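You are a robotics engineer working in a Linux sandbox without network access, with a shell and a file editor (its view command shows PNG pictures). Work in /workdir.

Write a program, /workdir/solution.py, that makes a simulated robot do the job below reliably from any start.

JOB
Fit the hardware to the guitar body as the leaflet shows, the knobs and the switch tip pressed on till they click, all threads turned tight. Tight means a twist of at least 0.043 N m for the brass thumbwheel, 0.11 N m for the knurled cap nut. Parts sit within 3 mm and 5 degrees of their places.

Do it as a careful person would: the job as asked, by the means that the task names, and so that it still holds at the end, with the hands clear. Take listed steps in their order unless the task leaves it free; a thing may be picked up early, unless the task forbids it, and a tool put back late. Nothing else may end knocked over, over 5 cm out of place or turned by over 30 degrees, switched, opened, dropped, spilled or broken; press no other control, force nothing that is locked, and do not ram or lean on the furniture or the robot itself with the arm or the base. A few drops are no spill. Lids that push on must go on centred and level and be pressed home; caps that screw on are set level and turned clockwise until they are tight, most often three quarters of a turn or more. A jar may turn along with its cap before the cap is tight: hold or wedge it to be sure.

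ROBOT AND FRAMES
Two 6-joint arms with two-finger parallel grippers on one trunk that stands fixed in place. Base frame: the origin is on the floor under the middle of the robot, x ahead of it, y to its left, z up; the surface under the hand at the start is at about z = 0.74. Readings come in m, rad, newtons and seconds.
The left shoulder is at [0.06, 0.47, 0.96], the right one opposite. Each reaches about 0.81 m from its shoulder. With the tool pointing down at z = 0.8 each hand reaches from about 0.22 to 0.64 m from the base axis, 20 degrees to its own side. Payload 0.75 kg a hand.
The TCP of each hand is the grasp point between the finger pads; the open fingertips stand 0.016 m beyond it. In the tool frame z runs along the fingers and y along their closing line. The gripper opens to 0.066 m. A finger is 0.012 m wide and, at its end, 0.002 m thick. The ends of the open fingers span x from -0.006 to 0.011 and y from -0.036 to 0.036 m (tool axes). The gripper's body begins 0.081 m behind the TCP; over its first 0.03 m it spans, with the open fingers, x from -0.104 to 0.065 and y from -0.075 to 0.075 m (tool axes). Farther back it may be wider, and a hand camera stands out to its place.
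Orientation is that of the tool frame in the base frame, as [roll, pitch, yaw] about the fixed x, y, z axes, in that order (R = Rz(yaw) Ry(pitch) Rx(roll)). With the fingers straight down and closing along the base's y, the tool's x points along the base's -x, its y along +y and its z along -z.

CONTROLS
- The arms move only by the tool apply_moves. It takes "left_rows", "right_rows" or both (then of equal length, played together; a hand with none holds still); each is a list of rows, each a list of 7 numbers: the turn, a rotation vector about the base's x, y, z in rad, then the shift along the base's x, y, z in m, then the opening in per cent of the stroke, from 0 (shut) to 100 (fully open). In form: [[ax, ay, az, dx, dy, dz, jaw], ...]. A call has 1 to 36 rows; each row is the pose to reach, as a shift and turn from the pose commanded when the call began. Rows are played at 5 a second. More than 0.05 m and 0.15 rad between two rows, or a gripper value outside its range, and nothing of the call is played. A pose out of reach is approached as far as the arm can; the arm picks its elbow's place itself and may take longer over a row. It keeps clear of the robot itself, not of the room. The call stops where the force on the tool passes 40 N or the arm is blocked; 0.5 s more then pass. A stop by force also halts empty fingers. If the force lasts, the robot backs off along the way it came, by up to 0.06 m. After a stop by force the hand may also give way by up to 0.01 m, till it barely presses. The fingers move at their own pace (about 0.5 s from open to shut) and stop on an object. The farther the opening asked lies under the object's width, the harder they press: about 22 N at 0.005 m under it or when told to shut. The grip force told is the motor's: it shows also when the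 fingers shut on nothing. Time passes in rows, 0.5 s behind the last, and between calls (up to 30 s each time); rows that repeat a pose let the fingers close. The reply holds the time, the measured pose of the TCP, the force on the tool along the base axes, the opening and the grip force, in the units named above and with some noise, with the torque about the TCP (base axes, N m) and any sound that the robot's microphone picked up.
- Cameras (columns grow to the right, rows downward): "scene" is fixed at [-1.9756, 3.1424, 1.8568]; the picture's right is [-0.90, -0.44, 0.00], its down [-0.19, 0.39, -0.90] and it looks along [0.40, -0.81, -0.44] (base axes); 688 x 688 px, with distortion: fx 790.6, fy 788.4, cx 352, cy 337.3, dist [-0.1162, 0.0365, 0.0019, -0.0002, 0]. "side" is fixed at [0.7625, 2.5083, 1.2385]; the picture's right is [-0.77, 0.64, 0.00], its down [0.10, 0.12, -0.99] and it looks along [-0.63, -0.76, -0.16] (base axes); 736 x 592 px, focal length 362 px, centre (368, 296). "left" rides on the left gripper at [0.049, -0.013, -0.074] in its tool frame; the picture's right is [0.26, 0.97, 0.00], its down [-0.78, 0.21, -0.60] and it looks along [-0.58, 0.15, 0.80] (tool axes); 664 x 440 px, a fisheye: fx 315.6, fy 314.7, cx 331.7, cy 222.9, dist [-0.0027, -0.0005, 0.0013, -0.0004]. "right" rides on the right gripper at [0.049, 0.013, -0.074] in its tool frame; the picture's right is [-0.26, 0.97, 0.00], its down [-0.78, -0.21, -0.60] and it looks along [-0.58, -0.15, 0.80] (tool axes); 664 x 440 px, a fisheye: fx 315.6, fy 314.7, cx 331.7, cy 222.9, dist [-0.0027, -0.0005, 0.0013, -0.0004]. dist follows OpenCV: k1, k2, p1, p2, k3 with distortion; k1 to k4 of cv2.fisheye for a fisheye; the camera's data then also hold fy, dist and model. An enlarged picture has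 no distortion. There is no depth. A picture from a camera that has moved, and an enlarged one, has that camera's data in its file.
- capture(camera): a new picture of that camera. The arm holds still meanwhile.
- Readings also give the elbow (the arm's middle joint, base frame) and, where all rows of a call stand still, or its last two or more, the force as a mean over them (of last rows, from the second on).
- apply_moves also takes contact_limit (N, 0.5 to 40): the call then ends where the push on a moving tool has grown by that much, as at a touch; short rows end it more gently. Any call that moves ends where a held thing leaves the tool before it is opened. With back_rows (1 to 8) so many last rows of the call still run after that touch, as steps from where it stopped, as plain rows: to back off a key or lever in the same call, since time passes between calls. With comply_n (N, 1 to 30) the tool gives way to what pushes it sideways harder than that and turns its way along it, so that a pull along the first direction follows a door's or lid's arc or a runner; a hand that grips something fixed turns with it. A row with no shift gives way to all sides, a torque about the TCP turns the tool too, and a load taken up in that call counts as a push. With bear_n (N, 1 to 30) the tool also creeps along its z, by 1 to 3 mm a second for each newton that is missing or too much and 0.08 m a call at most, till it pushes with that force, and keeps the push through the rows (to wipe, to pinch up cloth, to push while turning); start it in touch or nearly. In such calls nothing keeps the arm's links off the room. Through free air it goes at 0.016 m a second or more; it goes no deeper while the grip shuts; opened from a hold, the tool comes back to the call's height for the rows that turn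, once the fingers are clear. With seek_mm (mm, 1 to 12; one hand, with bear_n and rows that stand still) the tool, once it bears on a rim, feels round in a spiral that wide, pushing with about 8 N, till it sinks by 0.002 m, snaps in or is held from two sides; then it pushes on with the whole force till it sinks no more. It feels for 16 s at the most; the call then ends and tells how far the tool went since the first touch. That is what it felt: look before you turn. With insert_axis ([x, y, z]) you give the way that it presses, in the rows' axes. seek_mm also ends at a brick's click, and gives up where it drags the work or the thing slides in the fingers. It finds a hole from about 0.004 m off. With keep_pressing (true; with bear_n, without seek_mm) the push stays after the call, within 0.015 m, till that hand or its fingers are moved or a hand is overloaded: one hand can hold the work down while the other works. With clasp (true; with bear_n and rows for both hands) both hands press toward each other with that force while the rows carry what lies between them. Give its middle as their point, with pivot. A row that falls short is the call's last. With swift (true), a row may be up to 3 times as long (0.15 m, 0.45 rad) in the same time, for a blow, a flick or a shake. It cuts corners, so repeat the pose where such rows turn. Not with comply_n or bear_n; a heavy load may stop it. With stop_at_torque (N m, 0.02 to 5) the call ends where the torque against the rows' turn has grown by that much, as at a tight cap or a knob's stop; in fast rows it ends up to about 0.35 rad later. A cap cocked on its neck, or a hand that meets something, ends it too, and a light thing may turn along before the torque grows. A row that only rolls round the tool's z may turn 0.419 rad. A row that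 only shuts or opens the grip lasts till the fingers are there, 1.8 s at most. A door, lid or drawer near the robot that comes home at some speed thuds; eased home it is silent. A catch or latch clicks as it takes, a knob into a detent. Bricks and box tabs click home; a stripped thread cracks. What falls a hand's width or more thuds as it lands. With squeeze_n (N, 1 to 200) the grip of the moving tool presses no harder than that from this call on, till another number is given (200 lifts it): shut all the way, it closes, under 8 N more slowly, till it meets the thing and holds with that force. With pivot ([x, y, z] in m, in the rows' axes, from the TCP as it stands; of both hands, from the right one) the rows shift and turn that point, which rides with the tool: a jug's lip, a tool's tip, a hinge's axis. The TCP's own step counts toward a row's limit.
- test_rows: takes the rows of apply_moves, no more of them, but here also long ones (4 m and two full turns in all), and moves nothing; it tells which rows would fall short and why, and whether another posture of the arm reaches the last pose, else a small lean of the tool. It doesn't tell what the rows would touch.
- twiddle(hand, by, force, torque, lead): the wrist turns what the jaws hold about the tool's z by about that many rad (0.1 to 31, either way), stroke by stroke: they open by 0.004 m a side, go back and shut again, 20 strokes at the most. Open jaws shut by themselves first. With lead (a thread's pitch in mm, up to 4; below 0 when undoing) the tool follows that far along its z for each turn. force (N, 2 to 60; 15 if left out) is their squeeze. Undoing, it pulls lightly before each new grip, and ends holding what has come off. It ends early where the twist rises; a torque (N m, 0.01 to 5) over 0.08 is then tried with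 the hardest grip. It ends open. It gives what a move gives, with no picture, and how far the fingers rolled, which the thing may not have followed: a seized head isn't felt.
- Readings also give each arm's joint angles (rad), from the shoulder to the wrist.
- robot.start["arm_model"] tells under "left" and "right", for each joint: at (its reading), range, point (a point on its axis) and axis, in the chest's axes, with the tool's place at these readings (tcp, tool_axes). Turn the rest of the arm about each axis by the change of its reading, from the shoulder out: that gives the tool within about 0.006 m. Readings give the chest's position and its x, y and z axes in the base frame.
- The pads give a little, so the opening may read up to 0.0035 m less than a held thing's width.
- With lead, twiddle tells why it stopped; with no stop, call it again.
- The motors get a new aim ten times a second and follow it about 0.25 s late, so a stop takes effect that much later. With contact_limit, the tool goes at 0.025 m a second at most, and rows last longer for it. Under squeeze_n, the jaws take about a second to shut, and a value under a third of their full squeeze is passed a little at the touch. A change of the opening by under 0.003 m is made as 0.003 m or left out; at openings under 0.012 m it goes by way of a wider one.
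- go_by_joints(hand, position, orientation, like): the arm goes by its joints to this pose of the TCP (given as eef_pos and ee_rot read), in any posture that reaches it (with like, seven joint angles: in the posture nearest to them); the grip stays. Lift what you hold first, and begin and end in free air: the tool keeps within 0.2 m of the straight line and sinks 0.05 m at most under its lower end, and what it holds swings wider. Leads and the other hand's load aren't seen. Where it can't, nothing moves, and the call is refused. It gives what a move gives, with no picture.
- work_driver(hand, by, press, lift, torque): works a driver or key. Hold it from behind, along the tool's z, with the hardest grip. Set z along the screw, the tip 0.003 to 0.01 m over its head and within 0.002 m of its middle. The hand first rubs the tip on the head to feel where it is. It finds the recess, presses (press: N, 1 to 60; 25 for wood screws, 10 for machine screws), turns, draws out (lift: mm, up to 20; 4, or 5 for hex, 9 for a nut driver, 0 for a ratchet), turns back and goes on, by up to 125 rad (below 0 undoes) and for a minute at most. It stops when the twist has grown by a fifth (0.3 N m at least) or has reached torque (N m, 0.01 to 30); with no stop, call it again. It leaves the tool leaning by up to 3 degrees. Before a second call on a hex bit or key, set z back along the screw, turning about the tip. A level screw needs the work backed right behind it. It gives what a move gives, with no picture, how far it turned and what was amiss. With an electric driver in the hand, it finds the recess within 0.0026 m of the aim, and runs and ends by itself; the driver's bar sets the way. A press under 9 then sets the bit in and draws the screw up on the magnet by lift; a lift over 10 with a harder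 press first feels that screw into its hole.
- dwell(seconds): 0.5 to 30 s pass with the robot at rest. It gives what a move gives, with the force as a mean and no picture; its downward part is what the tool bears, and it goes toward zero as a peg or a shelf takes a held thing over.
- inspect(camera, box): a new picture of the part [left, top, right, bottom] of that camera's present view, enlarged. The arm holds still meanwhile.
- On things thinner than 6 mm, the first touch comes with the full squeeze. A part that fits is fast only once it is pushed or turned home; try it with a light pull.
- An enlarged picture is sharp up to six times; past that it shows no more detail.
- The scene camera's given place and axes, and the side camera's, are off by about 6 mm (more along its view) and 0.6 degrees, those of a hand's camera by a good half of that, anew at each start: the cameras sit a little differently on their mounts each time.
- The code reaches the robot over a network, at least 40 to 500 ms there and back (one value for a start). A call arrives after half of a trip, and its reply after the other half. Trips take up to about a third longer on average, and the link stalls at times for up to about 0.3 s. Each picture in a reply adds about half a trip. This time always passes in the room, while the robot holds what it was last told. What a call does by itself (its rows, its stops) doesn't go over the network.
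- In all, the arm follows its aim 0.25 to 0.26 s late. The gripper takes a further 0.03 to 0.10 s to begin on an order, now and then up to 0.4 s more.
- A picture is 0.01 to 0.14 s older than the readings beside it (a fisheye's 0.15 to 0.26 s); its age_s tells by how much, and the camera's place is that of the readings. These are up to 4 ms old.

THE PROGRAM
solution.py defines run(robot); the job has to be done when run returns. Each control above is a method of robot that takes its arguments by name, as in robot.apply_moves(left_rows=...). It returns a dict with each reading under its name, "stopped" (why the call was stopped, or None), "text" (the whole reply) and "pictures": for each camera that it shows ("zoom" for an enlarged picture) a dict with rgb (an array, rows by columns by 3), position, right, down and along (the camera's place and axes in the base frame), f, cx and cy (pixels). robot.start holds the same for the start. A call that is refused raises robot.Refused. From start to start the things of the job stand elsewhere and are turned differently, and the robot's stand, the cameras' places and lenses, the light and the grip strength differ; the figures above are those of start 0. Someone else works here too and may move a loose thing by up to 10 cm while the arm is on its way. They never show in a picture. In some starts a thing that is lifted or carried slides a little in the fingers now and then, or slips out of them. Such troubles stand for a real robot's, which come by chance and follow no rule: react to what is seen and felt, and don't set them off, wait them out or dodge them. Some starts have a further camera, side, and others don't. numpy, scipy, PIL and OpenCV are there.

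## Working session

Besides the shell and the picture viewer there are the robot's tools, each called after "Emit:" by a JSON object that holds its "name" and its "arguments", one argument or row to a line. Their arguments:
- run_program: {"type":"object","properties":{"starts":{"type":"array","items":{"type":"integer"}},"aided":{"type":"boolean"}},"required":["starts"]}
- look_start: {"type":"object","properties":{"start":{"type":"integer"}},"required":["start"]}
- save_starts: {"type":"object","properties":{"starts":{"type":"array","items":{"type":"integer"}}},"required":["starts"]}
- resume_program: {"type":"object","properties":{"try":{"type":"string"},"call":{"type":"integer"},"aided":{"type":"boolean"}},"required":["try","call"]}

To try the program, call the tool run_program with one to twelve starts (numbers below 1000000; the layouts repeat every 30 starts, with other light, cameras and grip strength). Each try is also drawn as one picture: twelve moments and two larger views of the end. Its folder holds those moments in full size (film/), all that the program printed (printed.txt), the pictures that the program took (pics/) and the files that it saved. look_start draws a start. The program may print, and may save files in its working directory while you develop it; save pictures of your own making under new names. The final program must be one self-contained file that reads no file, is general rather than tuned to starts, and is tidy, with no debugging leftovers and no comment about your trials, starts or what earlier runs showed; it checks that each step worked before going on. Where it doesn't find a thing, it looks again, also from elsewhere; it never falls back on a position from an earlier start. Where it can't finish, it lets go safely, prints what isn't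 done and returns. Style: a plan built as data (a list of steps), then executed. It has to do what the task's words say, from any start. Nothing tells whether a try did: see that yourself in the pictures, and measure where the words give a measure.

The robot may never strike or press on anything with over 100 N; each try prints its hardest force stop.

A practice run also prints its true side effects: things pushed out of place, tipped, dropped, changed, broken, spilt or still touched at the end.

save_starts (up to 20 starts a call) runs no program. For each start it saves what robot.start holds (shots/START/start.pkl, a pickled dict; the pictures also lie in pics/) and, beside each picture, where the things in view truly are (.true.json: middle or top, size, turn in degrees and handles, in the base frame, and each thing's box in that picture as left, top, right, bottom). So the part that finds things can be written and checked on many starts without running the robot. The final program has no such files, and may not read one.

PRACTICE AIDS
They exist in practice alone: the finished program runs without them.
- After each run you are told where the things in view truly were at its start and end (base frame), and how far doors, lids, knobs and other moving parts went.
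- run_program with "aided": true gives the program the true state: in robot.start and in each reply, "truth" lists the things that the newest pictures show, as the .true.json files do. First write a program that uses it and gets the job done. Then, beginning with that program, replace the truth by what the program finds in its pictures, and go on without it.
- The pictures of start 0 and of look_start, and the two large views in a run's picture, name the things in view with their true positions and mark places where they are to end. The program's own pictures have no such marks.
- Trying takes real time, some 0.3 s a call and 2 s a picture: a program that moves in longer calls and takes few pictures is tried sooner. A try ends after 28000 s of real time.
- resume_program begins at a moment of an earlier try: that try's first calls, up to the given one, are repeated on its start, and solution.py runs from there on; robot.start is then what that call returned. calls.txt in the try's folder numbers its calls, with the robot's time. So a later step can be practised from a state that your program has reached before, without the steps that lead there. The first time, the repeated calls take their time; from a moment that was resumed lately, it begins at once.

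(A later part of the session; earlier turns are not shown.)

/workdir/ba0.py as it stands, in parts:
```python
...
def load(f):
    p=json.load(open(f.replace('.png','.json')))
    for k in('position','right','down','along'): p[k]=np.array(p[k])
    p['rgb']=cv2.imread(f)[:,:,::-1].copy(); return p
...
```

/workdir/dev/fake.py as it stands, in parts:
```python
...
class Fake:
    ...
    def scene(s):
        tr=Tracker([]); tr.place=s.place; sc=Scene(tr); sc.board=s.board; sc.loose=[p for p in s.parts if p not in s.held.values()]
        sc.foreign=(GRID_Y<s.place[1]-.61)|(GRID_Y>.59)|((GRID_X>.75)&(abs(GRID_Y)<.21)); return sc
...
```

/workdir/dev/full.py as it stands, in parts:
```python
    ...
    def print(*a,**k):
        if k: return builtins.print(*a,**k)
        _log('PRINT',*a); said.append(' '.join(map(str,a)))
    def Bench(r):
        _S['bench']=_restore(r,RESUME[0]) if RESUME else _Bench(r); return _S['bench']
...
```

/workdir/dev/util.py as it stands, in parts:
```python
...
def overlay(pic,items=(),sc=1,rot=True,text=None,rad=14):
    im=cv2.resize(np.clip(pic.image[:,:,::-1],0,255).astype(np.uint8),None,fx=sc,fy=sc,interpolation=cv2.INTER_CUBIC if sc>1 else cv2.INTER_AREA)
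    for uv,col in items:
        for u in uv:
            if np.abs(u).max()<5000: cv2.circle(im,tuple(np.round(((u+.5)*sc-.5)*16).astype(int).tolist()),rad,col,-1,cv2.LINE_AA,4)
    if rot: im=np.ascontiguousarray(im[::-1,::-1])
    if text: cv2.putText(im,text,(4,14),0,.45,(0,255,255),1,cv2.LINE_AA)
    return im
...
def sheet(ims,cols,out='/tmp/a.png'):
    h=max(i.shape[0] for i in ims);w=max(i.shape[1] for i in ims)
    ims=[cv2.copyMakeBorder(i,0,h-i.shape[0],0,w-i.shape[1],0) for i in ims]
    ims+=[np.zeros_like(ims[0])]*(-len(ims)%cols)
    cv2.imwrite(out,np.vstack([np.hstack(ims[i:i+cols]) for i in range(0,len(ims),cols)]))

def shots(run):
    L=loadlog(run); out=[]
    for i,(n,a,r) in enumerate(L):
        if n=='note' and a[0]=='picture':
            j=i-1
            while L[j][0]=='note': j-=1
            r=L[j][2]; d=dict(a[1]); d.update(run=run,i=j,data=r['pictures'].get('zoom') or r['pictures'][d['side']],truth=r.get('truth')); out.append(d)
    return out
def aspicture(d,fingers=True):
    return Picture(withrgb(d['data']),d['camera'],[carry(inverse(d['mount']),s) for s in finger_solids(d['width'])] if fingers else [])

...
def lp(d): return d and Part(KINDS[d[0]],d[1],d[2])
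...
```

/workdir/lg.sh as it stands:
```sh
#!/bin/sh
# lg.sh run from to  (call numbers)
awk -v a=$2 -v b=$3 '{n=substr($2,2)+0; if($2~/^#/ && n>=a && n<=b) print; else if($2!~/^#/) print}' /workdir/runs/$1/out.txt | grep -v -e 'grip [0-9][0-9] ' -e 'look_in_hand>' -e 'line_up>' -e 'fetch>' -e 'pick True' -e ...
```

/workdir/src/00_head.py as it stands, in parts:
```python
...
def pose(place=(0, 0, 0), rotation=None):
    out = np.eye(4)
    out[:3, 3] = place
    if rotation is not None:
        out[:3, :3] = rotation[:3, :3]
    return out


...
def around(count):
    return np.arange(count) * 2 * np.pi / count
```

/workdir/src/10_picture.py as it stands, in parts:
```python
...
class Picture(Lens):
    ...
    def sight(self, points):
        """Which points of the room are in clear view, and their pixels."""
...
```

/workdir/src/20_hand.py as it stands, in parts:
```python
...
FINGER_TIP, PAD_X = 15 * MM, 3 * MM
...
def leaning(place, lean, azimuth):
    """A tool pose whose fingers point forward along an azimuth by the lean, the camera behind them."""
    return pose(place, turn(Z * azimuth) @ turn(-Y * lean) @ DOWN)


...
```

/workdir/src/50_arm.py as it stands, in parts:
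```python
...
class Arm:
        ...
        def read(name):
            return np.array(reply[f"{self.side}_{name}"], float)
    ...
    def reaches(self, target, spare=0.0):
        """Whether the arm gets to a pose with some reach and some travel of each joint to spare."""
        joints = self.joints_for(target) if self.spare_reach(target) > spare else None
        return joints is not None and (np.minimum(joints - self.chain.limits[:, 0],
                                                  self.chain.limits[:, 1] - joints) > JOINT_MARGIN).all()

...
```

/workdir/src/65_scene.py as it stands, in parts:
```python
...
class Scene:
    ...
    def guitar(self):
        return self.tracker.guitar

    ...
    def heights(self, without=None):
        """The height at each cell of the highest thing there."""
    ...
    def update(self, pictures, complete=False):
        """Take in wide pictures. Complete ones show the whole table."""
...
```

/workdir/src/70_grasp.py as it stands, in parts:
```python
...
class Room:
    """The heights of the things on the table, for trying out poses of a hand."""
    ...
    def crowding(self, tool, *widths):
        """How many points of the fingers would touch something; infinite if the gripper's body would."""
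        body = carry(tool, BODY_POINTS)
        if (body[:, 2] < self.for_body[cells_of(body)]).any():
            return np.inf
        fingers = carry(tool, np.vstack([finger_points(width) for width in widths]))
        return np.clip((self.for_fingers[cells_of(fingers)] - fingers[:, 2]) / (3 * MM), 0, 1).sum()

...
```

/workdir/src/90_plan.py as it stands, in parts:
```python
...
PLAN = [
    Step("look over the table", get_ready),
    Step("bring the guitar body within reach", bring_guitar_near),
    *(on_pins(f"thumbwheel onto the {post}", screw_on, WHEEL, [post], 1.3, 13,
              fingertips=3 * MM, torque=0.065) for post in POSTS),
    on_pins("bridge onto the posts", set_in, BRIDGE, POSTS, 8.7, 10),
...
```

```bash
cd /workdir; cat src/85_steps.py src/90_plan.py
```

```text
# ---------------------------------------------------------------- the steps

WORK_PLACE = np.array([0.335, -0.045])
HANDLE = PINS["near post"]
SWING_AREA = 0.015


def get_ready(bench, step):
    """Calibrate the cameras and the arms, and chart the table."""
    for arm in bench.arms.values():
        arm.jump(pose((0.27, -0.38 * arm.mirror, 0.98), DOWN))
        arm.grip(STROKE, 2)
        picture = arm.look()
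        arm.cloth, picture.blockers = cloth_tone(picture), []
        arm.mount = calibrate_mount(picture, arm.mount, STROKE)[0]
    bench.use("right")
    bench.search_guitar()
    bench.study_guitar()
    bench.use("left")
    bench.study_guitar()
    pictures = bench.survey()
    bench.use("right")
    bench.scene.update(pictures + bench.survey(), complete=True)


def towed_through(guitar):
    """The cells that the guitar sweeps when it is towed by its handle to the work place."""
    swept = np.zeros(GRID_X.shape, bool)
    handle, yaw = carry(guitar, HANDLE.place)[:2], yaw_of(guitar)
    way = (WORK_PLACE - handle) / 12
    for _ in range(13):
        frame = flat_pose(*handle, 0, yaw) @ pose(-HANDLE.place)
        swept |= footprint(placed(BODY_OUTLINE, frame), 25 * MM)
        lever = handle - frame[:2, 3]
        handle, yaw = handle + way, yaw + (lever[0] * way[1] - lever[1] * way[0]) / SWING_AREA
    return swept


def clear_the_way(bench, step):
    """Move the loose parts out of the guitar's way."""
    bench.kept_clear = towed_through(bench.tracker.guitar)
    for _ in range(10):
        guesses = [part for part in bench.scene.loose if bench.kept_clear[cells_of(part.solid)].any()]
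        if not guesses:
            return
        guess = min(guesses, key=lambda part: part.kind.side != bench.arm.side)
        part = bench.examine(guess, None)
        if part is None:
            bench.look_about(guess.middle)
        else:
            bench.restage(part)
    raise Trouble("the way for the guitar body can't be cleared")


def bring_guitar_near(bench, step):
    """Tow the guitar by a bridge post to where a hand can stand upright over each of its threads."""
    for _ in range(4):
        bench.use("right")
        bench.study_guitar(GUITAR_VIEWS[1:2])
        if norm(carry(bench.tracker.guitar, HANDLE.place)[:2] - WORK_PLACE) < 15 * MM:
            bench.kept_clear[:] = False
            return
        clear_the_way(bench, step)
        arm = bench.use("right")

        def grasp(guitar):
            post = carry(guitar, HANDLE.place + Z * 3.5 * MM)
            way = WORK_PLACE - post[:2]
            azimuth = arm.bearing(post) + wrap(2 * (np.arctan2(way[0], -way[1]) - arm.bearing(post))) / 2
            tools = [leaning(post, lean * DEG, azimuth) @ pose((-4 * MM, 0, -FINGER_TIP)) for lean in (0, 10, 20, 30)]
            return next((tool for tool in tools if arm.reaches(tool, 15 * MM)), tools[-1])

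        arm.jaw = 24 * MM
        arm.travel(arm.drawn_in(raised(grasp(bench.tracker.guitar), 35 * MM)))
        guitar = bench.glance_at_guitar()
        if guitar is None:
            continue
        tool = grasp(guitar)
        arm.settle(tool, 1.5 * MM, 1 * MM)
        arm.grip(0)
        goal = pose(np.r_[WORK_PLACE - carry(guitar, HANDLE.place)[:2], 0]) @ tool
        lead = np.zeros(3)
        for _ in range(4):
            miss = arm.move(pose(lead) @ goal, 8 * MM)[:3] - lead
            if norm(miss[:2]) < 6 * MM or arm.width < 2 * MM or arm.reply["stopped"]:
                break
            lead = np.clip(lead + miss * (1, 1, 0.5), -40 * MM, 40 * MM)
        bench.let_go(20 * MM)
        bench.search_guitar()
    raise Trouble("the guitar body can't be brought within reach")


def fetch(bench, step):
    """Get the step's part into the hand that fits it, held so that it can be put in its place."""
    arm = bench.arms[step.kind.side]

    def fitting_grasp(part):
        propped = part.kind is not WHEEL and len(bench.scene.floors_at(part)) > 1 and part.middle[2] > (
            TABLE_Z + part.kind.middle[2] + 5 * MM) and part.kind.round
        if part.tilt > 10 * DEG or propped:
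            return None
        room = Room(bench.scene.heights(part))
        for grasp in islice(room.grasps(arm, part, bench.failed_grasps, lambda grasp: (
                abs(grasp.lean) <= step.lean and grasp.offset < 10 * MM and abs(grasp.askew(part)) < DEG)), 20):
            grasp.pad_x = PAD_X if step.lean else 1 * MM
            held = grasp.held(part, grasp.tool(part))
            if next(room.spins(arm, held, bench.tracker.guitar @ step.seat), None) is not None:
                return grasp
        return None

    for _ in range(8):
        part = bench.find(step.kind, fitting_grasp)
        grasp = fitting_grasp(part)
        if grasp is None:
            bench.restage(part)
        elif bench.use(arm.side) and bench.pick(part, grasp):
            return
    raise Trouble(f"the {step.kind.name} can't be picked up")


def line_up(bench, step):
    """Hold the part over its place. Returns the tool pose for each depth of the part's foot in it."""
    arm = bench.arm
    room = Room(bench.scene.heights())
    spin = next(room.spins(arm, arm.held, bench.tracker.guitar @ step.seat), None)
    if spin is None:
        raise Trouble(f"the {step.kind.name} sits badly in the fingers")

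    def tool_at(guitar, depth):
        entry = raised(step.seat, step.entry - step.seat[2, 3] - depth)
        tool = guitar @ entry @ flat_pose(0, 0, 0, spin) @ inverse(arm.held.frame)
        if step.lean:
            return tool
        foot = carry(tool, arm.held.frame[:3, 3])
        tool = pose(rotation=turn_onto(tool[:3, 2], -guitar[:3, 2]) @ tool[:3, :3])
        return pose(foot - carry(tool, arm.held.frame[:3, 3])) @ tool

    arm.travel(arm.drawn_in(tool_at(bench.tracker.guitar, -18 * MM)))
    bench.look_in_hand()
    guitar = bench.glance_at_guitar()
    if guitar is None:
        raise Trouble("the guitar body is not where it was")
    return lambda depth: tool_at(guitar, depth)


def depth_in(arm, tool_at):
    """How far the held part's foot is below the mouth of its place."""
    foot = arm.held.frame[:3, 3]
    return (carry(tool_at(0), foot) - carry(arm.tool, foot))[2]


def rub(arm, tool, radii):
    """Circle round a pose that lies beyond what the held part touches, once for each radius."""
    middle = carry(tool, arm.held.frame[:3, 3])
    angles = np.arange(1, 8 * len(radii) + 1) * np.pi / 4
    twist = 0 if arm.held.kind.round else 0.35 * np.sin(angles * 0.375) / arm.held.kind.half_length
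    arm.follow([flat_pose(*(middle + radius * circle(0, 1, [angle])[0]), yaw * radius) @ pose(-middle) @ tool
                for radius, angle, yaw in zip(np.repeat(radii, 8), angles, twist + 0 * angles)], keen=0.001)


def insert(bench, step, depth):
    """Put the held part into the mouth of its place and let it down to a depth."""
    arm = bench.arm
    for _ in range(5):
        tool_at = line_up(bench, step)
        arm.settle(tool_at(-3.5 * MM), 0.5 * MM, 1.5 * MM)
        arm.move(tool_at(PROBE), 2.5 * MM)
        for radii in ((1.0, 1.5), (2.0, 2.5), (3.0, 3.0), ()):
            if depth_in(arm, tool_at) > 0.5 * PROBE:
                arm.move(tool_at(depth + 1.5 * MM), 3 * MM)
                if depth_in(arm, tool_at) < depth - 2.5 * MM:
                    rub(arm, tool_at(depth + 2.5 * MM), [1 * MM])
                return tool_at
            if radii:
                rub(arm, tool_at(PROBE), np.array(radii) * MM)
        arm.move(tool_at(-10 * MM), 5 * MM)
    raise Trouble(f"the {step.kind.name} won't go into its place")


def look_at_seat(bench, step):
    """The step's part in the guitar's frame if it sits on the axis of its place, else None."""
    arm = bench.arm
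    arm.grip(STROKE, 2)
    guitar = bench.glance_at_guitar(Part(step.kind, bench.tracker.guitar @ step.seat))
    if guitar is None:
        guitar = bench.tracker.guitar
    picture = arm.look(Part(step.kind, guitar @ step.seat).surroundings(8 * MM))
    shown = step.kind.top() if step.seat[2, 3] < 0 else step.kind
    doubt = ((0.4 * MM, 0.4 * MM, 2 * MM), np.array([1.5, 1.5, 0.7]) * DEG)
    fit = max((refined(picture, Part(shown, guitar @ raised(step.seat, lift * MM)), doubt, guitar)
               for lift in (0, 2.5, 5, 7.5)), key=lambda fit: fit.merit)
    part = Part(step.kind, inverse(guitar) @ fit.frame, fit.merit)
    off = difference(part.frame, step.seat)
    return part if part.merit > 0.5 and norm(off[:2]) < 1.8 * MM and part.tilt < 4 * DEG else None


def is_home(part, step):
    return part is not None and abs(part.frame[2, 3] - step.seat[2, 3]) < 1.8 * MM


def sign_off(bench, step, part):
    """Count a part as fitted if it was seen in its place; otherwise it is loose again."""
    if not is_home(part, step):
        guess = part or Part(step.kind, raised(step.seat, step.entry - step.seat[2, 3]))
        bench.scene.loose.append(guess.seen_from(bench.tracker.guitar))
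        raise Trouble(f"the {step.kind.name} is not home")
    bench.tracker.fitted.append(part)


def set_in(bench, step):
    """Lower a part onto its pins or into its cavity."""
    fetch(bench, step)
    insert(bench, step, min(step.entry - step.seat[2, 3], step.depth))
    bench.let_go()
    sign_off(bench, step, look_at_seat(bench, step))


def push_till_click(arm, tool):
    """Press down beyond a pose, harder and harder, until a click is heard. Then ease off."""
    for beyond in (8, 15, 21, 26, 31):
        sunk = arm.move(raised(tool, -beyond * MM), 6 * MM)[2] + beyond * MM
        if "snap" in arm.heard or "click" in arm.heard:
            break
        if sunk > 5 * MM or arm.force[2] > 30 or arm.reply["stopped"]:
            break
    arm.grip(arm.jaw, 2)
    return "snap" in arm.heard or "click" in arm.heard


def press_on(bench, step):
    """Put a part on its shaft and press it until it clicks."""
    fetch(bench, step)
    arm = bench.arm
    arm.heard = ""
    tool_at = insert(bench, step, step.depth)
    clicked = push_till_click(arm, tool_at(step.entry - step.seat[2, 3]))
    bench.let_go()
    part = look_at_seat(bench, step)
    if part and not clicked:
        top = carry(bench.tracker.guitar @ step.seat, Z * step.kind.height)
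        tool = leaning(top, 0, arm.bearing(top)) @ pose((-4 * MM, 0, -FINGER_TIP))
        arm.travel(arm.drawn_in(raised(tool, 20 * MM)))
        arm.grip(0)
        arm.settle(raised(tool, 4 * MM + max(0, part.frame[2, 3] - step.seat[2, 3])), 0.6 * MM)
        push_till_click(arm, tool)
        arm.move(arm.drawn_in(raised(tool, HOVER)))
        part = look_at_seat(bench, step)
    sign_off(bench, step, part)


def roll(arm, joints, angle, pace, **options):
    """Turn only the wrist, to an angle, with the other joints aimed at the given readings."""
    angles = np.linspace(arm.joints[5], angle, int(abs(angle - arm.joints[5]) / pace) + 2)[1:]
    arm.play([arm.aim(np.r_[joints[:5], value], 0) for value in angles], **options)


def start_thread(bench, step):
    """Set the held part on a thread's end and give it a first turn, until a light pull shows it is on."""
    arm = bench.arm
    for _ in range(5):
        tool_at = line_up(bench, step)
        roll(arm, arm.joints, -WRIST_SWING, 0.4)
        foot = carry(tool_at(0), arm.held.frame[:3, 3])
        start = pose(rotation=turn_onto(arm.tool[:3, 2], tool_at(0)[:3, 2]) @ arm.tool[:3, :3])
        start = pose(foot - carry(start, arm.held.frame[:3, 3])) @ start
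        arm.settle(raised(start, 3.5 * MM), 0.5 * MM, 1.5 * MM)
        arm.move(raised(start, -PROBE), 2.5 * MM)
        rub(arm, raised(start, -PROBE), np.array([1.0, 1.5]) * MM)
        centred = pose((*foot[:2], start[2, 3] - PROBE), start)
        roll(arm, arm.joints_for(centred, arm.joints), WRIST_SWING, 0.25)
        height = arm.tool[2, 3]
        arm.move(raised(arm.tool, 5.5 * MM), 3 * MM)
        if arm.tool[2, 3] - height < 2.3 * MM:
            return
        arm.move(raised(arm.tool, 10 * MM))
    raise Trouble(f"the {step.kind.name} won't take on its thread")


def turn_tight(bench, step):
    """Turn a part on its thread, stroke by stroke, until it twice resists with the step's torque."""
    arm = bench.arm
    opening = 2 * step.kind.half_width + 11 * MM
    axis = carry(bench.tracker.guitar, np.r_[step.seat[:2, 3], step.fingertips + FINGER_TIP])
    arm.travel(raised(leaning(axis, 0, arm.bearing(axis)), HOVER))
    guitar = bench.glance_at_guitar()
    if guitar is not None:
        axis = carry(guitar, np.r_[step.seat[:2, 3], step.fingertips + FINGER_TIP])
    arm.jaw = opening
    arm.move(leaning(axis, 0, arm.bearing(axis)), 10 * MM)
    stops = 0
    for _ in range(12):
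        start = 0.0 if stops else -WRIST_SWING
        roll(arm, arm.joints_for(leaning(axis, 0, arm.bearing(axis))), start, 0.4)
        tool = pose(axis, turn_onto(arm.tool[:3, 2], -Z) @ arm.tool[:3, :3])
        arm.settle(tool, 1.2 * MM, 1 * MM, tries=4)
        joints = arm.joints_for(tool, arm.joints)
        arm.jaw = 0
        arm.play([arm.aim(joints, 0)] * 3)
        gripped = arm.width > opening - 16 * MM
        if gripped:
            roll(arm, joints, WRIST_SWING, 0.05 if stops else 0.2, stop_at_torque=step.torque)
        stops = stops + 1 if "torque" in (arm.reply["stopped"] or "") else 0
        tight = stops > 1 and arm.joints[5] - start < 0.6
        arm.grip(opening, 2)
        if tight or not gripped:
            break
    arm.move(raised(arm.tool, HOVER), 10 * MM)
    return tight


def screw_on(bench, step):
    """Put a part on its thread and turn it tight."""
    fetch(bench, step)
    if step.depth > PROBE:
        insert(bench, step, step.depth)
    else:
        start_thread(bench, step)
    bench.let_go()
    for _ in range(3):
        tight = turn_tight(bench, step)
        part = look_at_seat(bench, step)
        if part is None or tight and is_home(part, step):
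            break
    sign_off(bench, step, part if tight else None)


# ---------------------------------------------------------------- the plan

PROBE = 5.5 * MM
WRIST_SWING = 2.8
TRIES = 4


@dataclass
class Step:
    """One step. Heights are those over the guitar's top face."""
    title: str
    action: Callable
    kind: Kind = None
    seat: np.ndarray = None     # the fitted part's pose in the guitar's frame
    entry: float = 0.0          # the height at which its foot meets the pin or cavity
    depth: float = 0.0          # how far it goes in from there without force
    lean: float = 30 * DEG      # the most that the hand may lean with it
    fingertips: float = 0.0     # the fingertips' height while they turn it
    torque: float = 0.0         # the twist to turn it to


def on_pins(title, action, kind, names, height, depth, **more):
    middle = np.mean([PINS[name].place for name in names], 0)
    return Step(title, action, kind, pose(middle + Z * height * MM), PINS[names[0]].height, depth * MM, **more)


def in_cavity(kind, name):
    return Step(f"{kind.name} into the {name}", set_in, kind, pose(CAVITIES[name] - Z * CAVITY_DEPTH), 0, 11 * MM)


POSTS, STUDS = ("near post", "far post"), ("near stud", "far stud")
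PLAN = [
    Step("look over the table", get_ready),
    Step("bring the guitar body within reach", bring_guitar_near),
    *(on_pins(f"thumbwheel onto the {post}", screw_on, WHEEL, [post], 1.3, 13,
              fingertips=3 * MM, torque=0.065) for post in POSTS),
    on_pins("bridge onto the posts", set_in, BRIDGE, POSTS, 8.7, 10),
    on_pins("tailpiece onto the studs", set_in, TAILPIECE, STUDS, 4.8, 19),
    *(on_pins(f"cap nut onto the {stud}", screw_on, NUT, [stud], 16.5, 1.5, lean=0.0,
              fingertips=21.5 * MM, torque=0.14) for stud in STUDS),
    in_cavity(CREAM_PICKUP, "neck cavity"),
    in_cavity(BLACK_PICKUP, "bridge cavity"),
    *(on_pins(f"knob onto the {shaft}", press_on, KNOB, [shaft], 3.4, 9)
      for shaft in ("first shaft", "second shaft")),
    on_pins("switch tip onto the lever", press_on, TIP, ["lever"], 13.6, 5),
]


def recover(bench):
    """After a mishap: put down what is held, and find the guitar and the loose parts anew."""
    arm = bench.arm
    if arm is None:
        return
    if arm.held:
        arm.rise()
        bench.put_down()
    else:
        bench.let_go()
    arm.grip(STROKE, 2)
    bench.study_guitar(GUITAR_VIEWS[:2])


def carry_out(bench, step):
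    """Do a step, trying again after mishaps. Returns whether it is done."""
    for attempt in range(TRIES):
        try:
            if attempt:
                recover(bench)
            step.action(bench, step)
            return True
        except (Trouble, bench.robot.Refused) as trouble:
            print(f"{step.title}: {trouble}")
    return False


def stand_down(bench):
    """Let go of what is held, on the table if that can be done, and take the hands away."""
    for way_out in (bench.put_down, bench.let_go):
        if bench.arm and bench.arm.held:
            with suppress(Trouble, bench.robot.Refused):
                way_out()
    for arm in bench.arms.values():
        with suppress(Trouble, bench.robot.Refused):
            bench.park(arm)


def run(robot):
    bench = Bench(robot)
    left = list(PLAN)
    while left and carry_out(bench, left[0]):
        print("done:", left.pop(0).title)
    stand_down(bench)
    for step in left:
        print("NOT done:", step.title)
```

```bash
cd /workdir; cat dev/rec.py dev/full.py; cat dev/util.py; for s in 0 3 4 5 29; do echo == $s; cat runs/019_start$s/printed.txt | tail -12; done
```

```text
import pickle as _pk
class Recorder:
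    def __init__(s,robot):
        s.r=robot; s.start=robot.start; s.Refused=robot.Refused; s.log=[]
        s.log.append(('start',{},s.slim(robot.start)))
    def slim(s,r):
        d={k:v for k,v in r.items() if k!='pictures'}
        d['pictures']={k:{a:b for a,b in v.items() if a!='rgb'} for k,v in r.get('pictures',{}).items()}
        return d
    def __getattr__(s,name):
        def call(**kw):
            try: r=getattr(s.r,name)(**kw)
            except s.Refused as e:
                s.log.append((name,kw,{'refused':str(e)})); raise
            s.log.append((name,kw,s.slim(r))); return r
        return call
    def note(s,*a): s.log.append(('note',a,{}))
    def flush(s): _pk.dump(s.log,open('log.pkl','wb'))


# ======== dev wrapper ========
import sys as _sys, time as _time, traceback as _tb, os as _os
np.set_printoptions(suppress=True,linewidth=200,precision=1)
_NAMES={'thumbwheel':'brass thumbwheel','cap nut':'knurled cap nut','knob':'control knob','tailpiece':'stop tailpiece'}
_KINDS={k.name:k for ks in LOOKALIKES for k in ks}
_S=dict(robot=None,bench=None,depth=0,tag='',base=0)
def _clock():
    for _,_,r in _S['robot'].log[::-1]:
        if 'clock' in r: return r['clock']
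def _ncalls(): return _S['base']+sum(l[0] not in('note','start') for l in _S['robot'].log)
def _log(*a): print('%6.1f #%d'%(_clock(),_ncalls()),'  '*_S['depth'],*a,file=_S['out'])
def _truth(name,near=None):
    name=_NAMES.get(name,name)
    for _,_,r in _S['robot'].log[::-1]:
        T=[t for t in r.get('truth',[]) if t['name']==name]
        if T: return min(T,key=lambda t:norm(np.array(t['centre'])-near)) if near is not None else T[0]
        if r.get('pictures') and name!='guitar body': return None
def _gtrue():
    G=_truth('guitar body')
    if G is None: return None
    return flat_pose(G['centre'][0],G['centre'][1],.782,np.radians(G['yaw']+90))@pose((0,-.018,0))
def _pt(p,truth=True):
    if p is None: return 'None'
    s='%s %s tilt %.0f head %.0f m%.2f'%(p.kind.name,p.middle*1000,np.degrees(p.tilt),np.degrees(p.heading),p.merit)
    t=truth and _truth(p.kind.name,p.middle)
    if t: s+=' | err %s ttilt %s tyaw %s'%((p.middle-t['centre'])*1000,t['tilt'],t['yaw'])
    return s
def _gr(g): return 'None' if g is None else 'lean %.0f twist %.0f off %.0f'%(np.degrees(g.lean),np.degrees(g.twist),g.offset*1000)
def _wrap(owner,name,after=None,before=None):
    old=owner[name] if isinstance(owner,dict) else getattr(owner,name)
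    def new(*a,**k):
        if before is not None: _log(name+'>',before(*a,**k))
        tag=_S['tag']
        if name not in('move','settle','grip'): _S['tag']=name
        _S['depth']+=before is not None
        try: r=old(*a,**k)
        finally: _S['depth']-=before is not None; _S['tag']=tag
        if after is not None:
            try:
                s=after(r,*a,**k)
                if s is not None: _log(name,s)
            except Exception: _log('logerr',_tb.format_exc()[-300:])
        return r
    if isinstance(owner,dict): owner[name]=new
    else: setattr(owner,name,new)
def _arm(a):
    h=' '.join(l for l in a.reply['text'].splitlines() if 'heard' in l)
    return 'F %s T %s w %.1f %s %s'%(a.force,np.round(a.reply[a.side+'_torque'],2).tolist(),a.width*1000,a.reply['stopped'] or '',h)
def _held(a): return 'None' if a.held is None else '%s rot %s m%.2f'%(a.held.frame[:3,3]*1000,np.degrees(turn_vector(turn_onto(-Z,a.held.frame[:3,2]))),a.held.merit)
def _rel(b,G):
    a=b.arm; s=''
    if a.held is not None and G is not None:
        p=a.held.seen_from(inverse(G)@a.tool); s=' held in G %s tilt %.1f yaw %.1f'%(p.middle*1000,np.degrees(p.tilt),np.degrees(yaw_of(p.frame)))
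        t=_truth(p.kind.name,carry(G,p.middle)); Gt=_gtrue()
        if t and Gt is not None: s+=' true %s ttilt %s tyaw %.0f'%(carry(inverse(Gt),t['centre'])*1000,t['tilt'],t['yaw']-np.degrees(yaw_of(Gt)))
    return s
def _glance(G,b):
    if G is None: return 'NONE'
    Gt=_gtrue(); d=difference(G,b.tracker.guitar)
    return '%s %s place %s %.1f'%(d[:3]*1000,np.degrees(d[3:]),b.tracker.place[:2]*1000,np.degrees(b.tracker.place[2]))+('' if Gt is None else ' true %s %.0f'%(Gt[:2,3]*1000,np.degrees(yaw_of(Gt))))+_rel(b,G)
def _seat(p,b,step):
    s='None' if p is None else 'off %s tilt %.1f m%.2f'%((p.frame[:3,3]-step.seat[:3,3])*1000,np.degrees(p.tilt),p.merit)
    t=_truth(step.kind.name,carry(b.tracker.guitar,step.seat[:3,3])); Gt=_gtrue()
    if t and Gt is not None: s+=' | true off %s foot %.0f tilt %s'%((carry(inverse(Gt),t['centre'])-step.seat[:3,3])[:2]*1000,(t['foot_top_z'][0]-.782)*1000,t['tilt'])
    return s
_G=globals()
_QUIET=('','wide_picture','close_picture','park','use','survey','study_guitar','look_about','examine','search_guitar','let_go')
_wrap(Arm,'move',lambda r,a,*x,**k:None if _S['tag'] in _QUIET and not a.reply['stopped'] else 'miss %s z %.1f %s'%(r[:3]*1000,a.tool[2,3]*1000,_arm(a)))
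_wrap(Arm,'grip',lambda r,a,w,*x,**k:None if w==STROKE else '%.0f -> %s'%(w*1000,_arm(a)))
_wrap(Bench,'examine',lambda r,b,g,gr:_pt(r),lambda b,g,gr:_pt(g,False)+' '+_gr(gr))
_wrap(Bench,'pick',lambda r,b,p,g:str(r),lambda b,p,g:b.arm.side+' '+p.kind.name+' '+_gr(g))
_wrap(Bench,'look_in_hand',lambda r,b:_held(b.arm),lambda b:_held(b.arm))
_wrap(Bench,'glance_at_guitar',_glance)
_wrap(Tracker,'observe',lambda r,t,a,p:None if r is not None else 'failed')
for _n in('search_guitar','study_guitar','survey','look_about','put_down','restage','rake'): _wrap(Bench,_n,None,lambda b,*a,**k:'')
for _n in('wide_picture','close_picture','park','let_go'): _wrap(Bench,_n)
_wrap(Scene,'update',lambda r,s,*a,**k:'; '.join('%s %.0f %.0f m%.2f'%(p.kind.name,*(p.middle[:2]*1000),p.merit) for p in s.loose))
for _n in('fetch','line_up','insert','start_thread','clear_the_way','recover'): _wrap(_G,_n,None,lambda *a:'')
_wrap(_G,'turn_tight',lambda r,*a:str(r),lambda *a:'')
_wrap(_G,'push_till_click',lambda r,*a:str(r),lambda *a:'')
_wrap(_G,'depth_in',lambda r,a,t:'%.1f'%(r*1000))
_wrap(_G,'rub',lambda r,a,t,radii,*x,**k:'%s off %s %s'%(np.array(radii)*1000,difference(a.tool,t)[:3]*1000,_arm(a)))
_wrap(_G,'roll',lambda r,a,j,ang,pace,**k:'to %.2f at %.2f z %.1f %s'%(ang,a.joints[5],a.tool[2,3]*1000,_arm(a)))
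_wrap(_G,'look_at_seat',_seat)
_oldpicture=Arm.picture
def _picture(a,data):
    _S['robot'].note('picture',dict(camera=a.camera,tool=a.tool,mount=a.mount,width=a.width,side=a.side,tag=_S['tag'],cloth=a.cloth,held=a.held and _dp(a.held),
        place=_S['bench'] and _S['bench'].tracker.place.copy(),fitted=_S['bench'] and [_dp(p) for p in _S['bench'].tracker.fitted],call=_ncalls()))
    return _oldpicture(a,data)
Arm.picture=_picture
def _dp(p): return (p.kind.name,p.frame,p.merit)
def _lp(d): return Part(_KINDS[d[0]],d[1],d[2])
def _save(b,i):
    _pk.dump(dict(call=_ncalls(),start=_S['start'],arm=b.arm and b.arm.side,
      arms={s:{k:getattr(a,k) for k in('errors','bias','jaw','command','mount','cloth')} for s,a in b.arms.items()},
      tr=dict(place=b.tracker.place,spread=b.tracker.spread),fitted=[_dp(p) for p in b.tracker.fitted],loose=[_dp(p) for p in b.scene.loose],
      scene=dict(board=b.scene.board,foreign=b.scene.foreign),bench={k:getattr(b,k) for k in('failed_grasps','false_parts','kept_clear')}),open(f'state{i}.pkl','wb'))
def _restore(robot,path):
    s=_pk.load(open(path,'rb')); now=robot.start; S=_pk.loads(_pk.dumps(s['start']))
    for p in S['pictures'].values(): p['rgb']=np.zeros((440,664,3))
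    robot.start=S; b=_Bench(robot); _S['start']=s['start']; _S['base']=s['call']
    for k,d in s['arms'].items(): b.arms[k].__dict__.update(d); b.arms[k].note(now); b.arms[k].heard=''
    b.arm=b.arms.get(s['arm']); b.tracker.__dict__.update(s['tr']); b.scene.__dict__.update(s['scene']); b.__dict__.update(s['bench'])
    b.tracker.fitted=[_lp(p) for p in s['fitted']]; b.scene.loose=[_lp(p) for p in s['loose']]
    return b
_Bench=Bench; _run=run; _carry_out=carry_out; _ALL=list(PLAN)
def carry_out(bench,step):
    i=[s is step for s in _ALL].index(True); _save(bench,i); _S['depth']=0; _log('==== STEP',i,step.title); _S['robot'].flush()
    return _carry_out(bench,step)
def run(robot):
    global Bench, PLAN, print
    robot=_S['robot']=Recorder(robot); _S['out']=open('out.txt','w',buffering=1); _S['start']=robot.log[0][2]
    import builtins; said=[]
    def print(*a,**k):
        if k: return builtins.print(*a,**k)
        _log('PRINT',*a); said.append(' '.join(map(str,a)))
    def Bench(r):
        _S['bench']=_restore(r,RESUME[0]) if RESUME else _Bench(r); return _S['bench']
    PLAN=[_ALL[i] for i in STEPS] if STEPS else _ALL[int(RESUME[0].split('state')[-1][:-4]):] if RESUME else _ALL
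    t0=_time.process_time()
    try: _run(robot)
    except Exception:
        _tb.print_exc(file=_S['out']); said.append('CRASH '+_tb.format_exc()[-250:])
    finally: robot.flush()
    builtins.print('; '.join(s for s in said if not s.startswith(('done','NOT')))[:300]+' | left %d'%sum(s.startswith('NOT') for s in said) or 'all done','| cpu %.0f rss %d'%(_time.process_time()-t0,__import__('resource').getrusage(0).ru_maxrss/1000))
def ticket(name):
    for i in range(99):
        try: _os.mkdir(f'/tmp/ticket_{name}_{i}'); return i
        except FileExistsError: pass
def overtighten(bench,step):
    arm=bench.arm; axis=carry(bench.tracker.guitar,np.r_[step.seat[:2,3],step.fingertips+FINGER_TIP]); arm.jaw=2*step.kind.half_width+11*MM
    arm.move(leaning(axis,0,arm.bearing(axis)),10*MM); roll(arm,arm.joints,-1.5,.4)
    tool=pose(axis,turn_onto(arm.tool[:3,2],-Z)@arm.tool[:3,:3]); arm.settle(tool,.7*MM,1*MM); q=arm.joints_for(tool,arm.joints); arm.jaw=0; arm.heard=''
    arm.play([arm.aim(q,0)]*4); v=0
    for k in range(26):
        if k%3==0: arm.look(); _log('OT truth',_truth(step.kind.name,axis))
        v+=.04 if k<12 else .15
        arm.play([arm.aim(q+np.eye(6)[5]*v,0)]*3); _log('OT cmd %.2f at %.3f Tz %.3f'%(v,arm.joints[5]-q[5],arm.reply['right_torque'][2]),_arm(arm))
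        if arm.heard: break
    bench.let_go(); arm.look(); _log('OT truth',_truth(step.kind.name,axis))
import pickle, json, glob, os, sys, time
for _f in sorted(glob.glob('/workdir/src/*.py')): exec(compile(open(_f).read(),_f,'exec'))
np.set_printoptions(suppress=True,linewidth=170,precision=3)
def loadlog(run):
    L=pickle.load(open(f'/workdir/runs/{run}/log.pkl','rb'))
    files={}
    for f in sorted(glob.glob(f'/workdir/runs/{run}/pics/*.png')):
        files.setdefault(f.split('_')[-1][:-4],[]).append(f)
    cnt={}
    for name,kw,r in L:
        for k,p in r.get('pictures',{}).items():
            i=cnt.get(k,0); cnt[k]=i+1
            if i<len(files.get(k,[])): p['file']=files[k][i]
    return L
def withrgb(p):
    p=dict(p); p['rgb']=cv2.imread(p['file'])[:,:,::-1]; return p
def campose(p): return pose(p['position'],Rotation.from_matrix(np.array([p['right'],p['down'],p['along']]).T).as_matrix())
def readpose(r,h): return pose(r[h+'_eef_pos'],Rotation.from_euler('xyz',r[h+'_ee_rot']).as_matrix())
def overlay(pic,items=(),sc=1,rot=True,text=None,rad=14):
    im=cv2.resize(np.clip(pic.image[:,:,::-1],0,255).astype(np.uint8),None,fx=sc,fy=sc,interpolation=cv2.INTER_CUBIC if sc>1 else cv2.INTER_AREA)
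    for uv,col in items:
        for u in uv:
            if np.abs(u).max()<5000: cv2.circle(im,tuple(np.round(((u+.5)*sc-.5)*16).astype(int).tolist()),rad,col,-1,cv2.LINE_AA,4)
    if rot: im=np.ascontiguousarray(im[::-1,::-1])
    if text: cv2.putText(im,text,(4,14),0,.45,(0,255,255),1,cv2.LINE_AA)
    return im
def edge_overlay(pic,edges,frame,**kw):
    keep,px,_=project_edges(pic,edges.seen_from(frame))
    return overlay(pic,[(px[keep],(0,255,0)),(px[~keep],(255,0,0))],**kw)
def sheet(ims,cols,out='/tmp/a.png'):
    h=max(i.shape[0] for i in ims);w=max(i.shape[1] for i in ims)
    ims=[cv2.copyMakeBorder(i,0,h-i.shape[0],0,w-i.shape[1],0) for i in ims]
    ims+=[np.zeros_like(ims[0])]*(-len(ims)%cols)
    cv2.imwrite(out,np.vstack([np.hstack(ims[i:i+cols]) for i in range(0,len(ims),cols)]))

def shots(run):
    L=loadlog(run); out=[]
    for i,(n,a,r) in enumerate(L):
        if n=='note' and a[0]=='picture':
            j=i-1
            while L[j][0]=='note': j-=1
            r=L[j][2]; d=dict(a[1]); d.update(run=run,i=j,data=r['pictures'].get('zoom') or r['pictures'][d['side']],truth=r.get('truth')); out.append(d)
    return out
def aspicture(d,fingers=True):
    return Picture(withrgb(d['data']),d['camera'],[carry(inverse(d['mount']),s) for s in finger_solids(d['width'])] if fingers else [])

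KINDS={k.name:k for ks in LOOKALIKES for k in ks}
def lp(d): return d and Part(KINDS[d[0]],d[1],d[2])
def shot(run,call):
    d=[s for s in shots(run) if s['call']==call][0]; p=aspicture(d); p.cloth=d['cloth']; return d,p
def part_overlay(p,part,**kw):
    f=inverse(p.camera)@part.frame
    return edge_overlay(p,part.kind.edges(f),f,**kw)
== 0
bring the guitar body within reach: the bridge can't be moved; knob onto the second shaft: the knob sits badly in the fingers; knob onto the second shaft: the knob sits badly in the fingers; knob onto the second shaft: the knob sits badly in the fingers; knob onto the second shaft: the knob sits bad | left 2 | cpu 119 rss 231
== 3
knob onto the second shaft: the knob can't be picked up; knob onto the second shaft: the knob can't be picked up; knob onto the second shaft: the knob can't be picked up; knob onto the second shaft: the knob can't be picked up | left 2 | cpu 228 rss 231
== 4
knob onto the second shaft: the knob can't be picked up; knob onto the second shaft: the knob can't be picked up; knob onto the second shaft: the knob can't be picked up; knob onto the second shaft: the knob can't be picked up | left 2 | cpu 248 rss 231
== 5
knob onto the second shaft: the knob can't be picked up; knob onto the second shaft: the knob can't be picked up; knob onto the second shaft: the knob can't be picked up; knob onto the second shaft: the knob can't be picked up | left 2 | cpu 240 rss 234
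== 29
knob onto the second shaft: the knob can't be picked up; knob onto the second shaft: the knob can't be picked up; knob onto the second shaft: the knob can't be picked up; knob onto the second shaft: the knob can't be picked up | left 2 | cpu 249 rss 230
```

```bash
cd /workdir; cat > t26.py <<'EOF'
exec(open('dev/util.py').read())
exec(open('dev/rec.py').read())
import io
def restore(run,i):
    s=pickle.load(open(f'/workdir/runs/{run}/state{i}.pkl','rb'))
    S=s['start']
    for p in S['pictures'].values(): p['rgb']=np.zeros((440,664,3))
    class R: start=S; Refused=Exception
    b=Bench(R)
    for k,d in s['arms'].items(): b.arms[k].__dict__.update(d)
    b.arm=b.arms.get(s['arm']); b.tracker.__dict__.update(s['tr']); b.scene.__dict__.update(s['scene']); b.__dict__.update(s['bench'])
    b.tracker.fitted=[lp(p) for p in s['fitted']]; b.scene.loose=[lp(p) for p in s['loose']]
    return b
if __name__=='__main__':
  ims=[]
  for st in (0,3,4,5,29,8,26):
    b=restore(f'019_start{st}',11)
    step=PLAN[11]; seat=b.tracker.guitar@step.seat
    print(st,b.tracker.place[:2],np.degrees(b.tracker.place[2]),seat[:3,3])
    h=b.scene.heights(); im=np.clip((h-0.74)/0.08*255,0,255).astype(np.uint8)[::-1,::-1]
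    ims.append(cv2.cvtColor(im,cv2.COLOR_GRAY2BGR))
    room=Room(h); arm=b.arms['right']
    for lean in (0,):
      out=[]
      for az in around(12):
        tool=leaning(seat[:3,3]+Z*0.008,lean,az)@pose((-PAD_X,0,-FINGER_TIP))
        out.append('%.0f:%s%s'%(np.degrees(az),round(room.crowding(tool,.023,.031),1),'R' if arm.reaches(tool) else '-'))
      print(out)
  sheet(ims[:4],2)
EOF
python3 t26.py
```

```text
0 [ 0.4   -0.021] 322.8985294522352 [ 0.253 -0.056  0.785]
['0:0.0R', '30:infR', '60:infR', '90:infR', '120:infR', '150:infR', '180:infR', '210:infR', '240:inf-', '270:infR', '300:infR', '330:infR']
3 [ 0.392 -0.028] 324.9227953760298 [ 0.246 -0.068  0.785]
['0:infR', '30:infR', '60:infR', '90:infR', '120:infR', '150:infR', '180:infR', '210:infR', '240:inf-', '270:infR', '300:infR', '330:infR']
4 [ 0.381 -0.026] 322.3783053591484 [ 0.234 -0.059  0.785]
['0:infR', '30:infR', '60:infR', '90:infR', '120:infR', '150:infR', '180:infR', '210:infR', '240:infR', '270:infR', '300:infR', '330:infR']
5 [ 0.388 -0.032] 320.9414188963185 [ 0.24  -0.062  0.785]
['0:infR', '30:infR', '60:infR', '90:infR', '120:infR', '150:infR', '180:infR', '210:infR', '240:inf-', '270:infR', '300:infR', '330:infR']
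29 [ 0.391 -0.027] 324.22175728400583 [ 0.245 -0.065  0.785]
['0:infR', '30:infR', '60:infR', '90:infR', '120:infR', '150:infR', '180:infR', '210:infR', '240:inf-', '270:infR', '300:infR', '330:infR']
8 [ 0.386 -0.022] 325.78943533053507 [ 0.242 -0.064  0.785]
['0:infR', '30:infR', '60:infR', '90:infR', '120:infR', '150:infR', '180:infR', '210:infR', '240:inf-', '270:infR', '300:infR', '330:infR']
26 [ 0.391 -0.028] 325.0802155584695 [ 0.246 -0.069  0.785]
['0:infR', '30:infR', '60:infR', '90:infR', '120:infR', '150:infR', '180:infR', '210:infR', '240:inf-', '270:infR', '300:infR', '330:infR']
```

View /tmp/a.png

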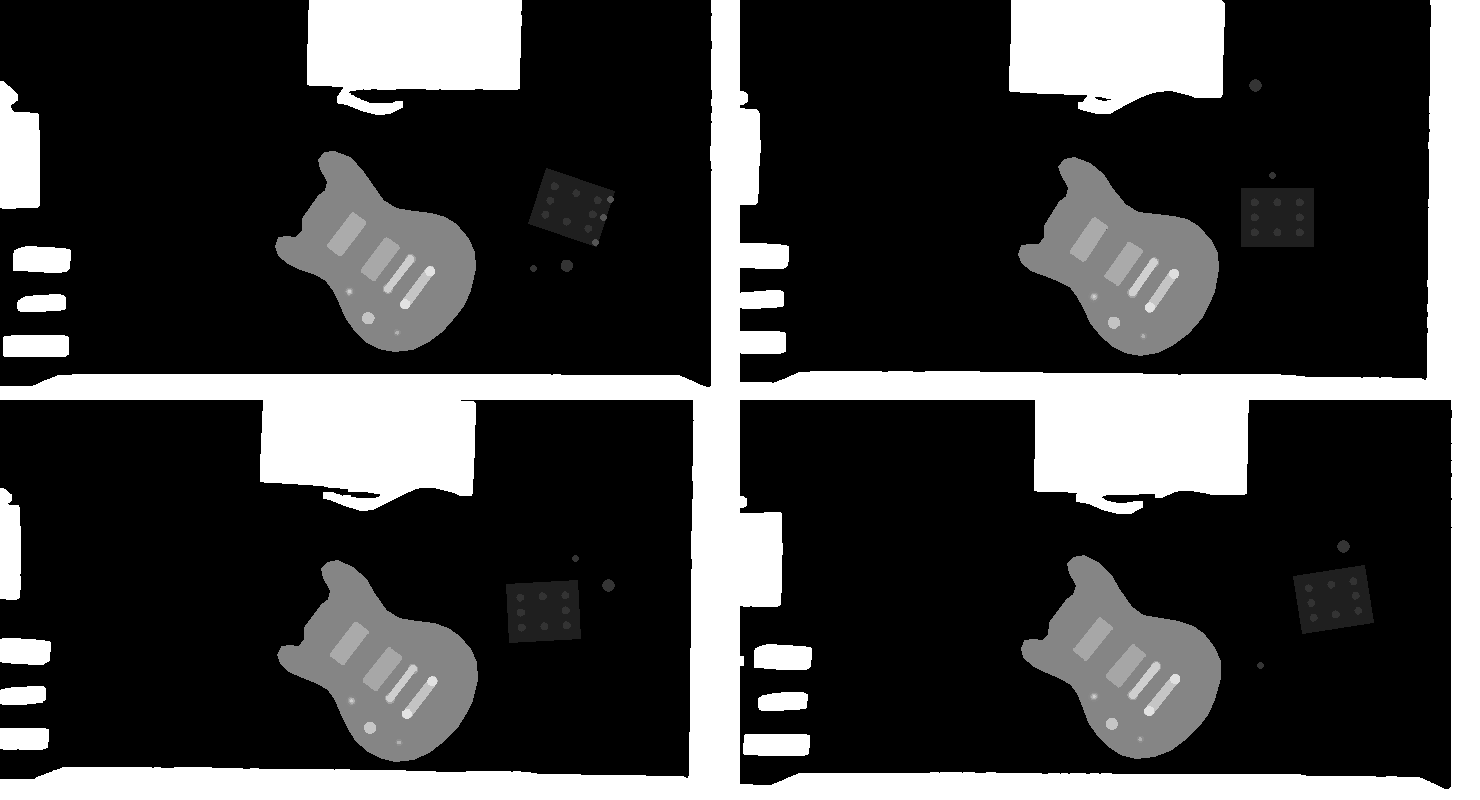

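```bash
cd /workdir; ls runs/019_start8 runs/019_start8/film | head -50; ./lg.sh 019_start8 560 9999 200 | grep -n -A40 'STEP 11' | cut -c1-200 | head -60
```

```text
runs/019_start8:
calls.txt
film
film.png
log.pkl
out.txt
pics
printed.txt
solution.py
state0.pkl
state1.pkl
state10.pkl
state11.pkl
state12.pkl
state2.pkl
state3.pkl
state4.pkl
state5.pkl
state6.pkl
state7.pkl
state8.pkl
state9.pkl

runs/019_start8/film:
00_0s.png
01_42s.png
02_78s.png
03_136s.png
04_201s.png
05_287s.png
06_411s.png
07_565s.png
08_738s.png
09_914s.png
10_1070s.png
11_1239s.png
158:#693 ==== STEP 11 knob onto the second shaft
159-#693 examine> knob [ 700. -316. 748.2] tilt 0 head 0 m0.86 lean 29 twist 15 off 0
160-#697 examine knob [ 698. -316.9 748. ] tilt 0 head 0 m0.87 | err [1. 4.1 0. ] ttilt 0 tyaw -12.0
161-#697 pick> right knob lean 29 twist 15 off 0
162-#698 move miss [-1. -1.3 -3.6] z 784.1 F [0.9 0.5 1.6]
163-#699 move miss [ 0.9 -0.4 -0.4] z 761.2 F [-2.8 -0.8 1. ]
164-#700 grip 0 -> F [ 0. -0.5 0.2]
165-#701 move miss [-0.6 -0.3 1.7] z 800.2 F [ 1.7 0.8 -3.4]
166-#702 look_in_hand [ 5.9 -0.2 20.9] rot [ 0.3 27.9 0. ] m1.00
167-#702 insert> 
168-#703 move miss [ 0.6 -0.5 3.3] z 911.4 F [-1.5 -1. -1.8]
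169-#705 move miss [ 0.7 0. -1.1] z 836.4 F [0. 1.3 2.4]
170-#706 look_in_hand [ 6.4 -0.2 20.8] rot [ 0.6 28.1 0. ] m0.92
171-#707 glance_at_guitar [ 1. -0.6 -0.4] [-0. -0.1 -0.1] place [386.9 -21.9] 325.8 true [384.7 -25.7] -35 held in G [ -97.6 -116.8 41.8] tilt 0.4 yaw -164.8 true [ -94.3 -117.6 42. ] ttilt 1 tyaw 184
172-#708 move miss [-0.1 0.5 0.6] z 819.7 F [-1.6 -3.8 0.7]
173-#709 move miss [ 0.3 -0.3 -1.2] z 812.6 F [-1.3 -1.3 1.7]
174-#709 depth_in 4.3
175-#710 move miss [-0.1 -0.6 -0.8] z 807.1 F [0.2 1.4 2. ]
176-#710 depth_in 9.7
177-#710 push_till_click> 
178-#711 move miss [-0.2 -0.8 -8.3] z 806.5 F [ 0.1 -2.1 11. ]
179-#712 move miss [ 0. -0.5 -13.9] z 805.2 F [-1.6 -9.6 23.2] T [-0.1, 0.14, 0.01] w 22.0 heard: snap
180-#713 grip 0 -> F [-1.9 -1.3 -3.3]
181-#713 push_till_click True
182-#714 grip 0 -> F [ 0. -0.4 -2.1]
183-#718 logerr Traceback (most recent call last):
184- File "solution.py", line 2255, in new
185- s=after(r,*a,**k)
186-TypeError: _glance() takes 2 positional arguments but 3 were given
187-
188-#719 look_at_seat off [-0.4 0.8 -1.1] tilt 2.4 m0.87 | true off [ 3.4 -0.4] foot 3 tilt 0
189-#719 PRINT done: knob onto the second shaft
190-#719 ==== STEP 12 switch tip onto the lever
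191-#719 examine> switch tip [ 652. -440. 748.3] tilt 0 head 0 m0.80 lean 8 twist 0 off 0
192-#723 examine switch tip [ 652. -441.5 748.8] tilt 0 head 0 m1.00 | err [3. 4.5 0.8] ttilt 0 tyaw -152.0
193-#723 pick> right switch tip lean 8 twist 0 off 0
194-#724 move miss [ 0.8 -0.3 -0.8] z 780.0 F [-5.1 -0.8 0.6]
195-#725 move miss [-0.9 0.1 -1.8] z 761.4 F [-5.6 0.4 1.6]
196-#726 move miss [-1.2 0.7 -1.5] z 761.1 F [1.5 0.1 0.8]
197-#727 move miss [1.3 0.6 0.9] z 758.7 F [-2.1 0. 2.2]
198-#728 move miss [-1. -0.3 0.7] z 758.8 F [ 8.7 0.9 -2.7]
```

View /workdir/start0/pics/000_side.png

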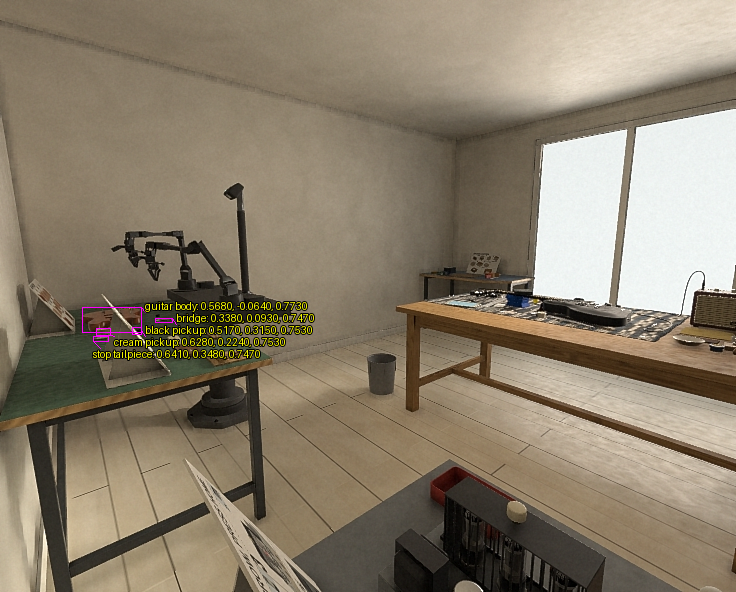

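```bash
cd /workdir; cat > t27.py <<'EOF'
exec(open('dev/util.py').read())
S=[s for s in shots('019_start8') if s['tag']=='wide_picture']
ims=[]
for s in S:
    if s['tool'][0,3]<0.31 and len(ims)<2:
        p=aspicture(s); print(s['call'],s['tool'][:3,3])
        items=[]
        for z,c in ((.74,(0,255,0)),(.80,(0,0,255))):
            pts=np.array([(x,y,z) for x in (0.1,0.17) for y in np.arange(-.6,.6,.02)])
            seen,px=p.sight(pts); items.append((px[seen],c))
        ims.append(overlay(p,items,rad=20))
a=cv2.imread('runs/019_start8/film/11_1239s.png'); print(a.shape)
ims.append(cv2.resize(a,(664,int(664*a.shape[0]/a.shape[1]))))
b=cv2.imread('shots/0/pics/000_side.png') 
if b is None: b=cv2.imread('start0/pics/000_side.png')
ims.append(cv2.resize(b[220:380,70:300],None,fx=2.8,fy=2.8,interpolation=cv2.INTER_CUBIC))
sheet(ims,2)
EOF
python3 t27.py
```

```text
33 [0.301 0.399 1.001]
45 [0.268 0.049 0.999]
(400, 640, 3)
```

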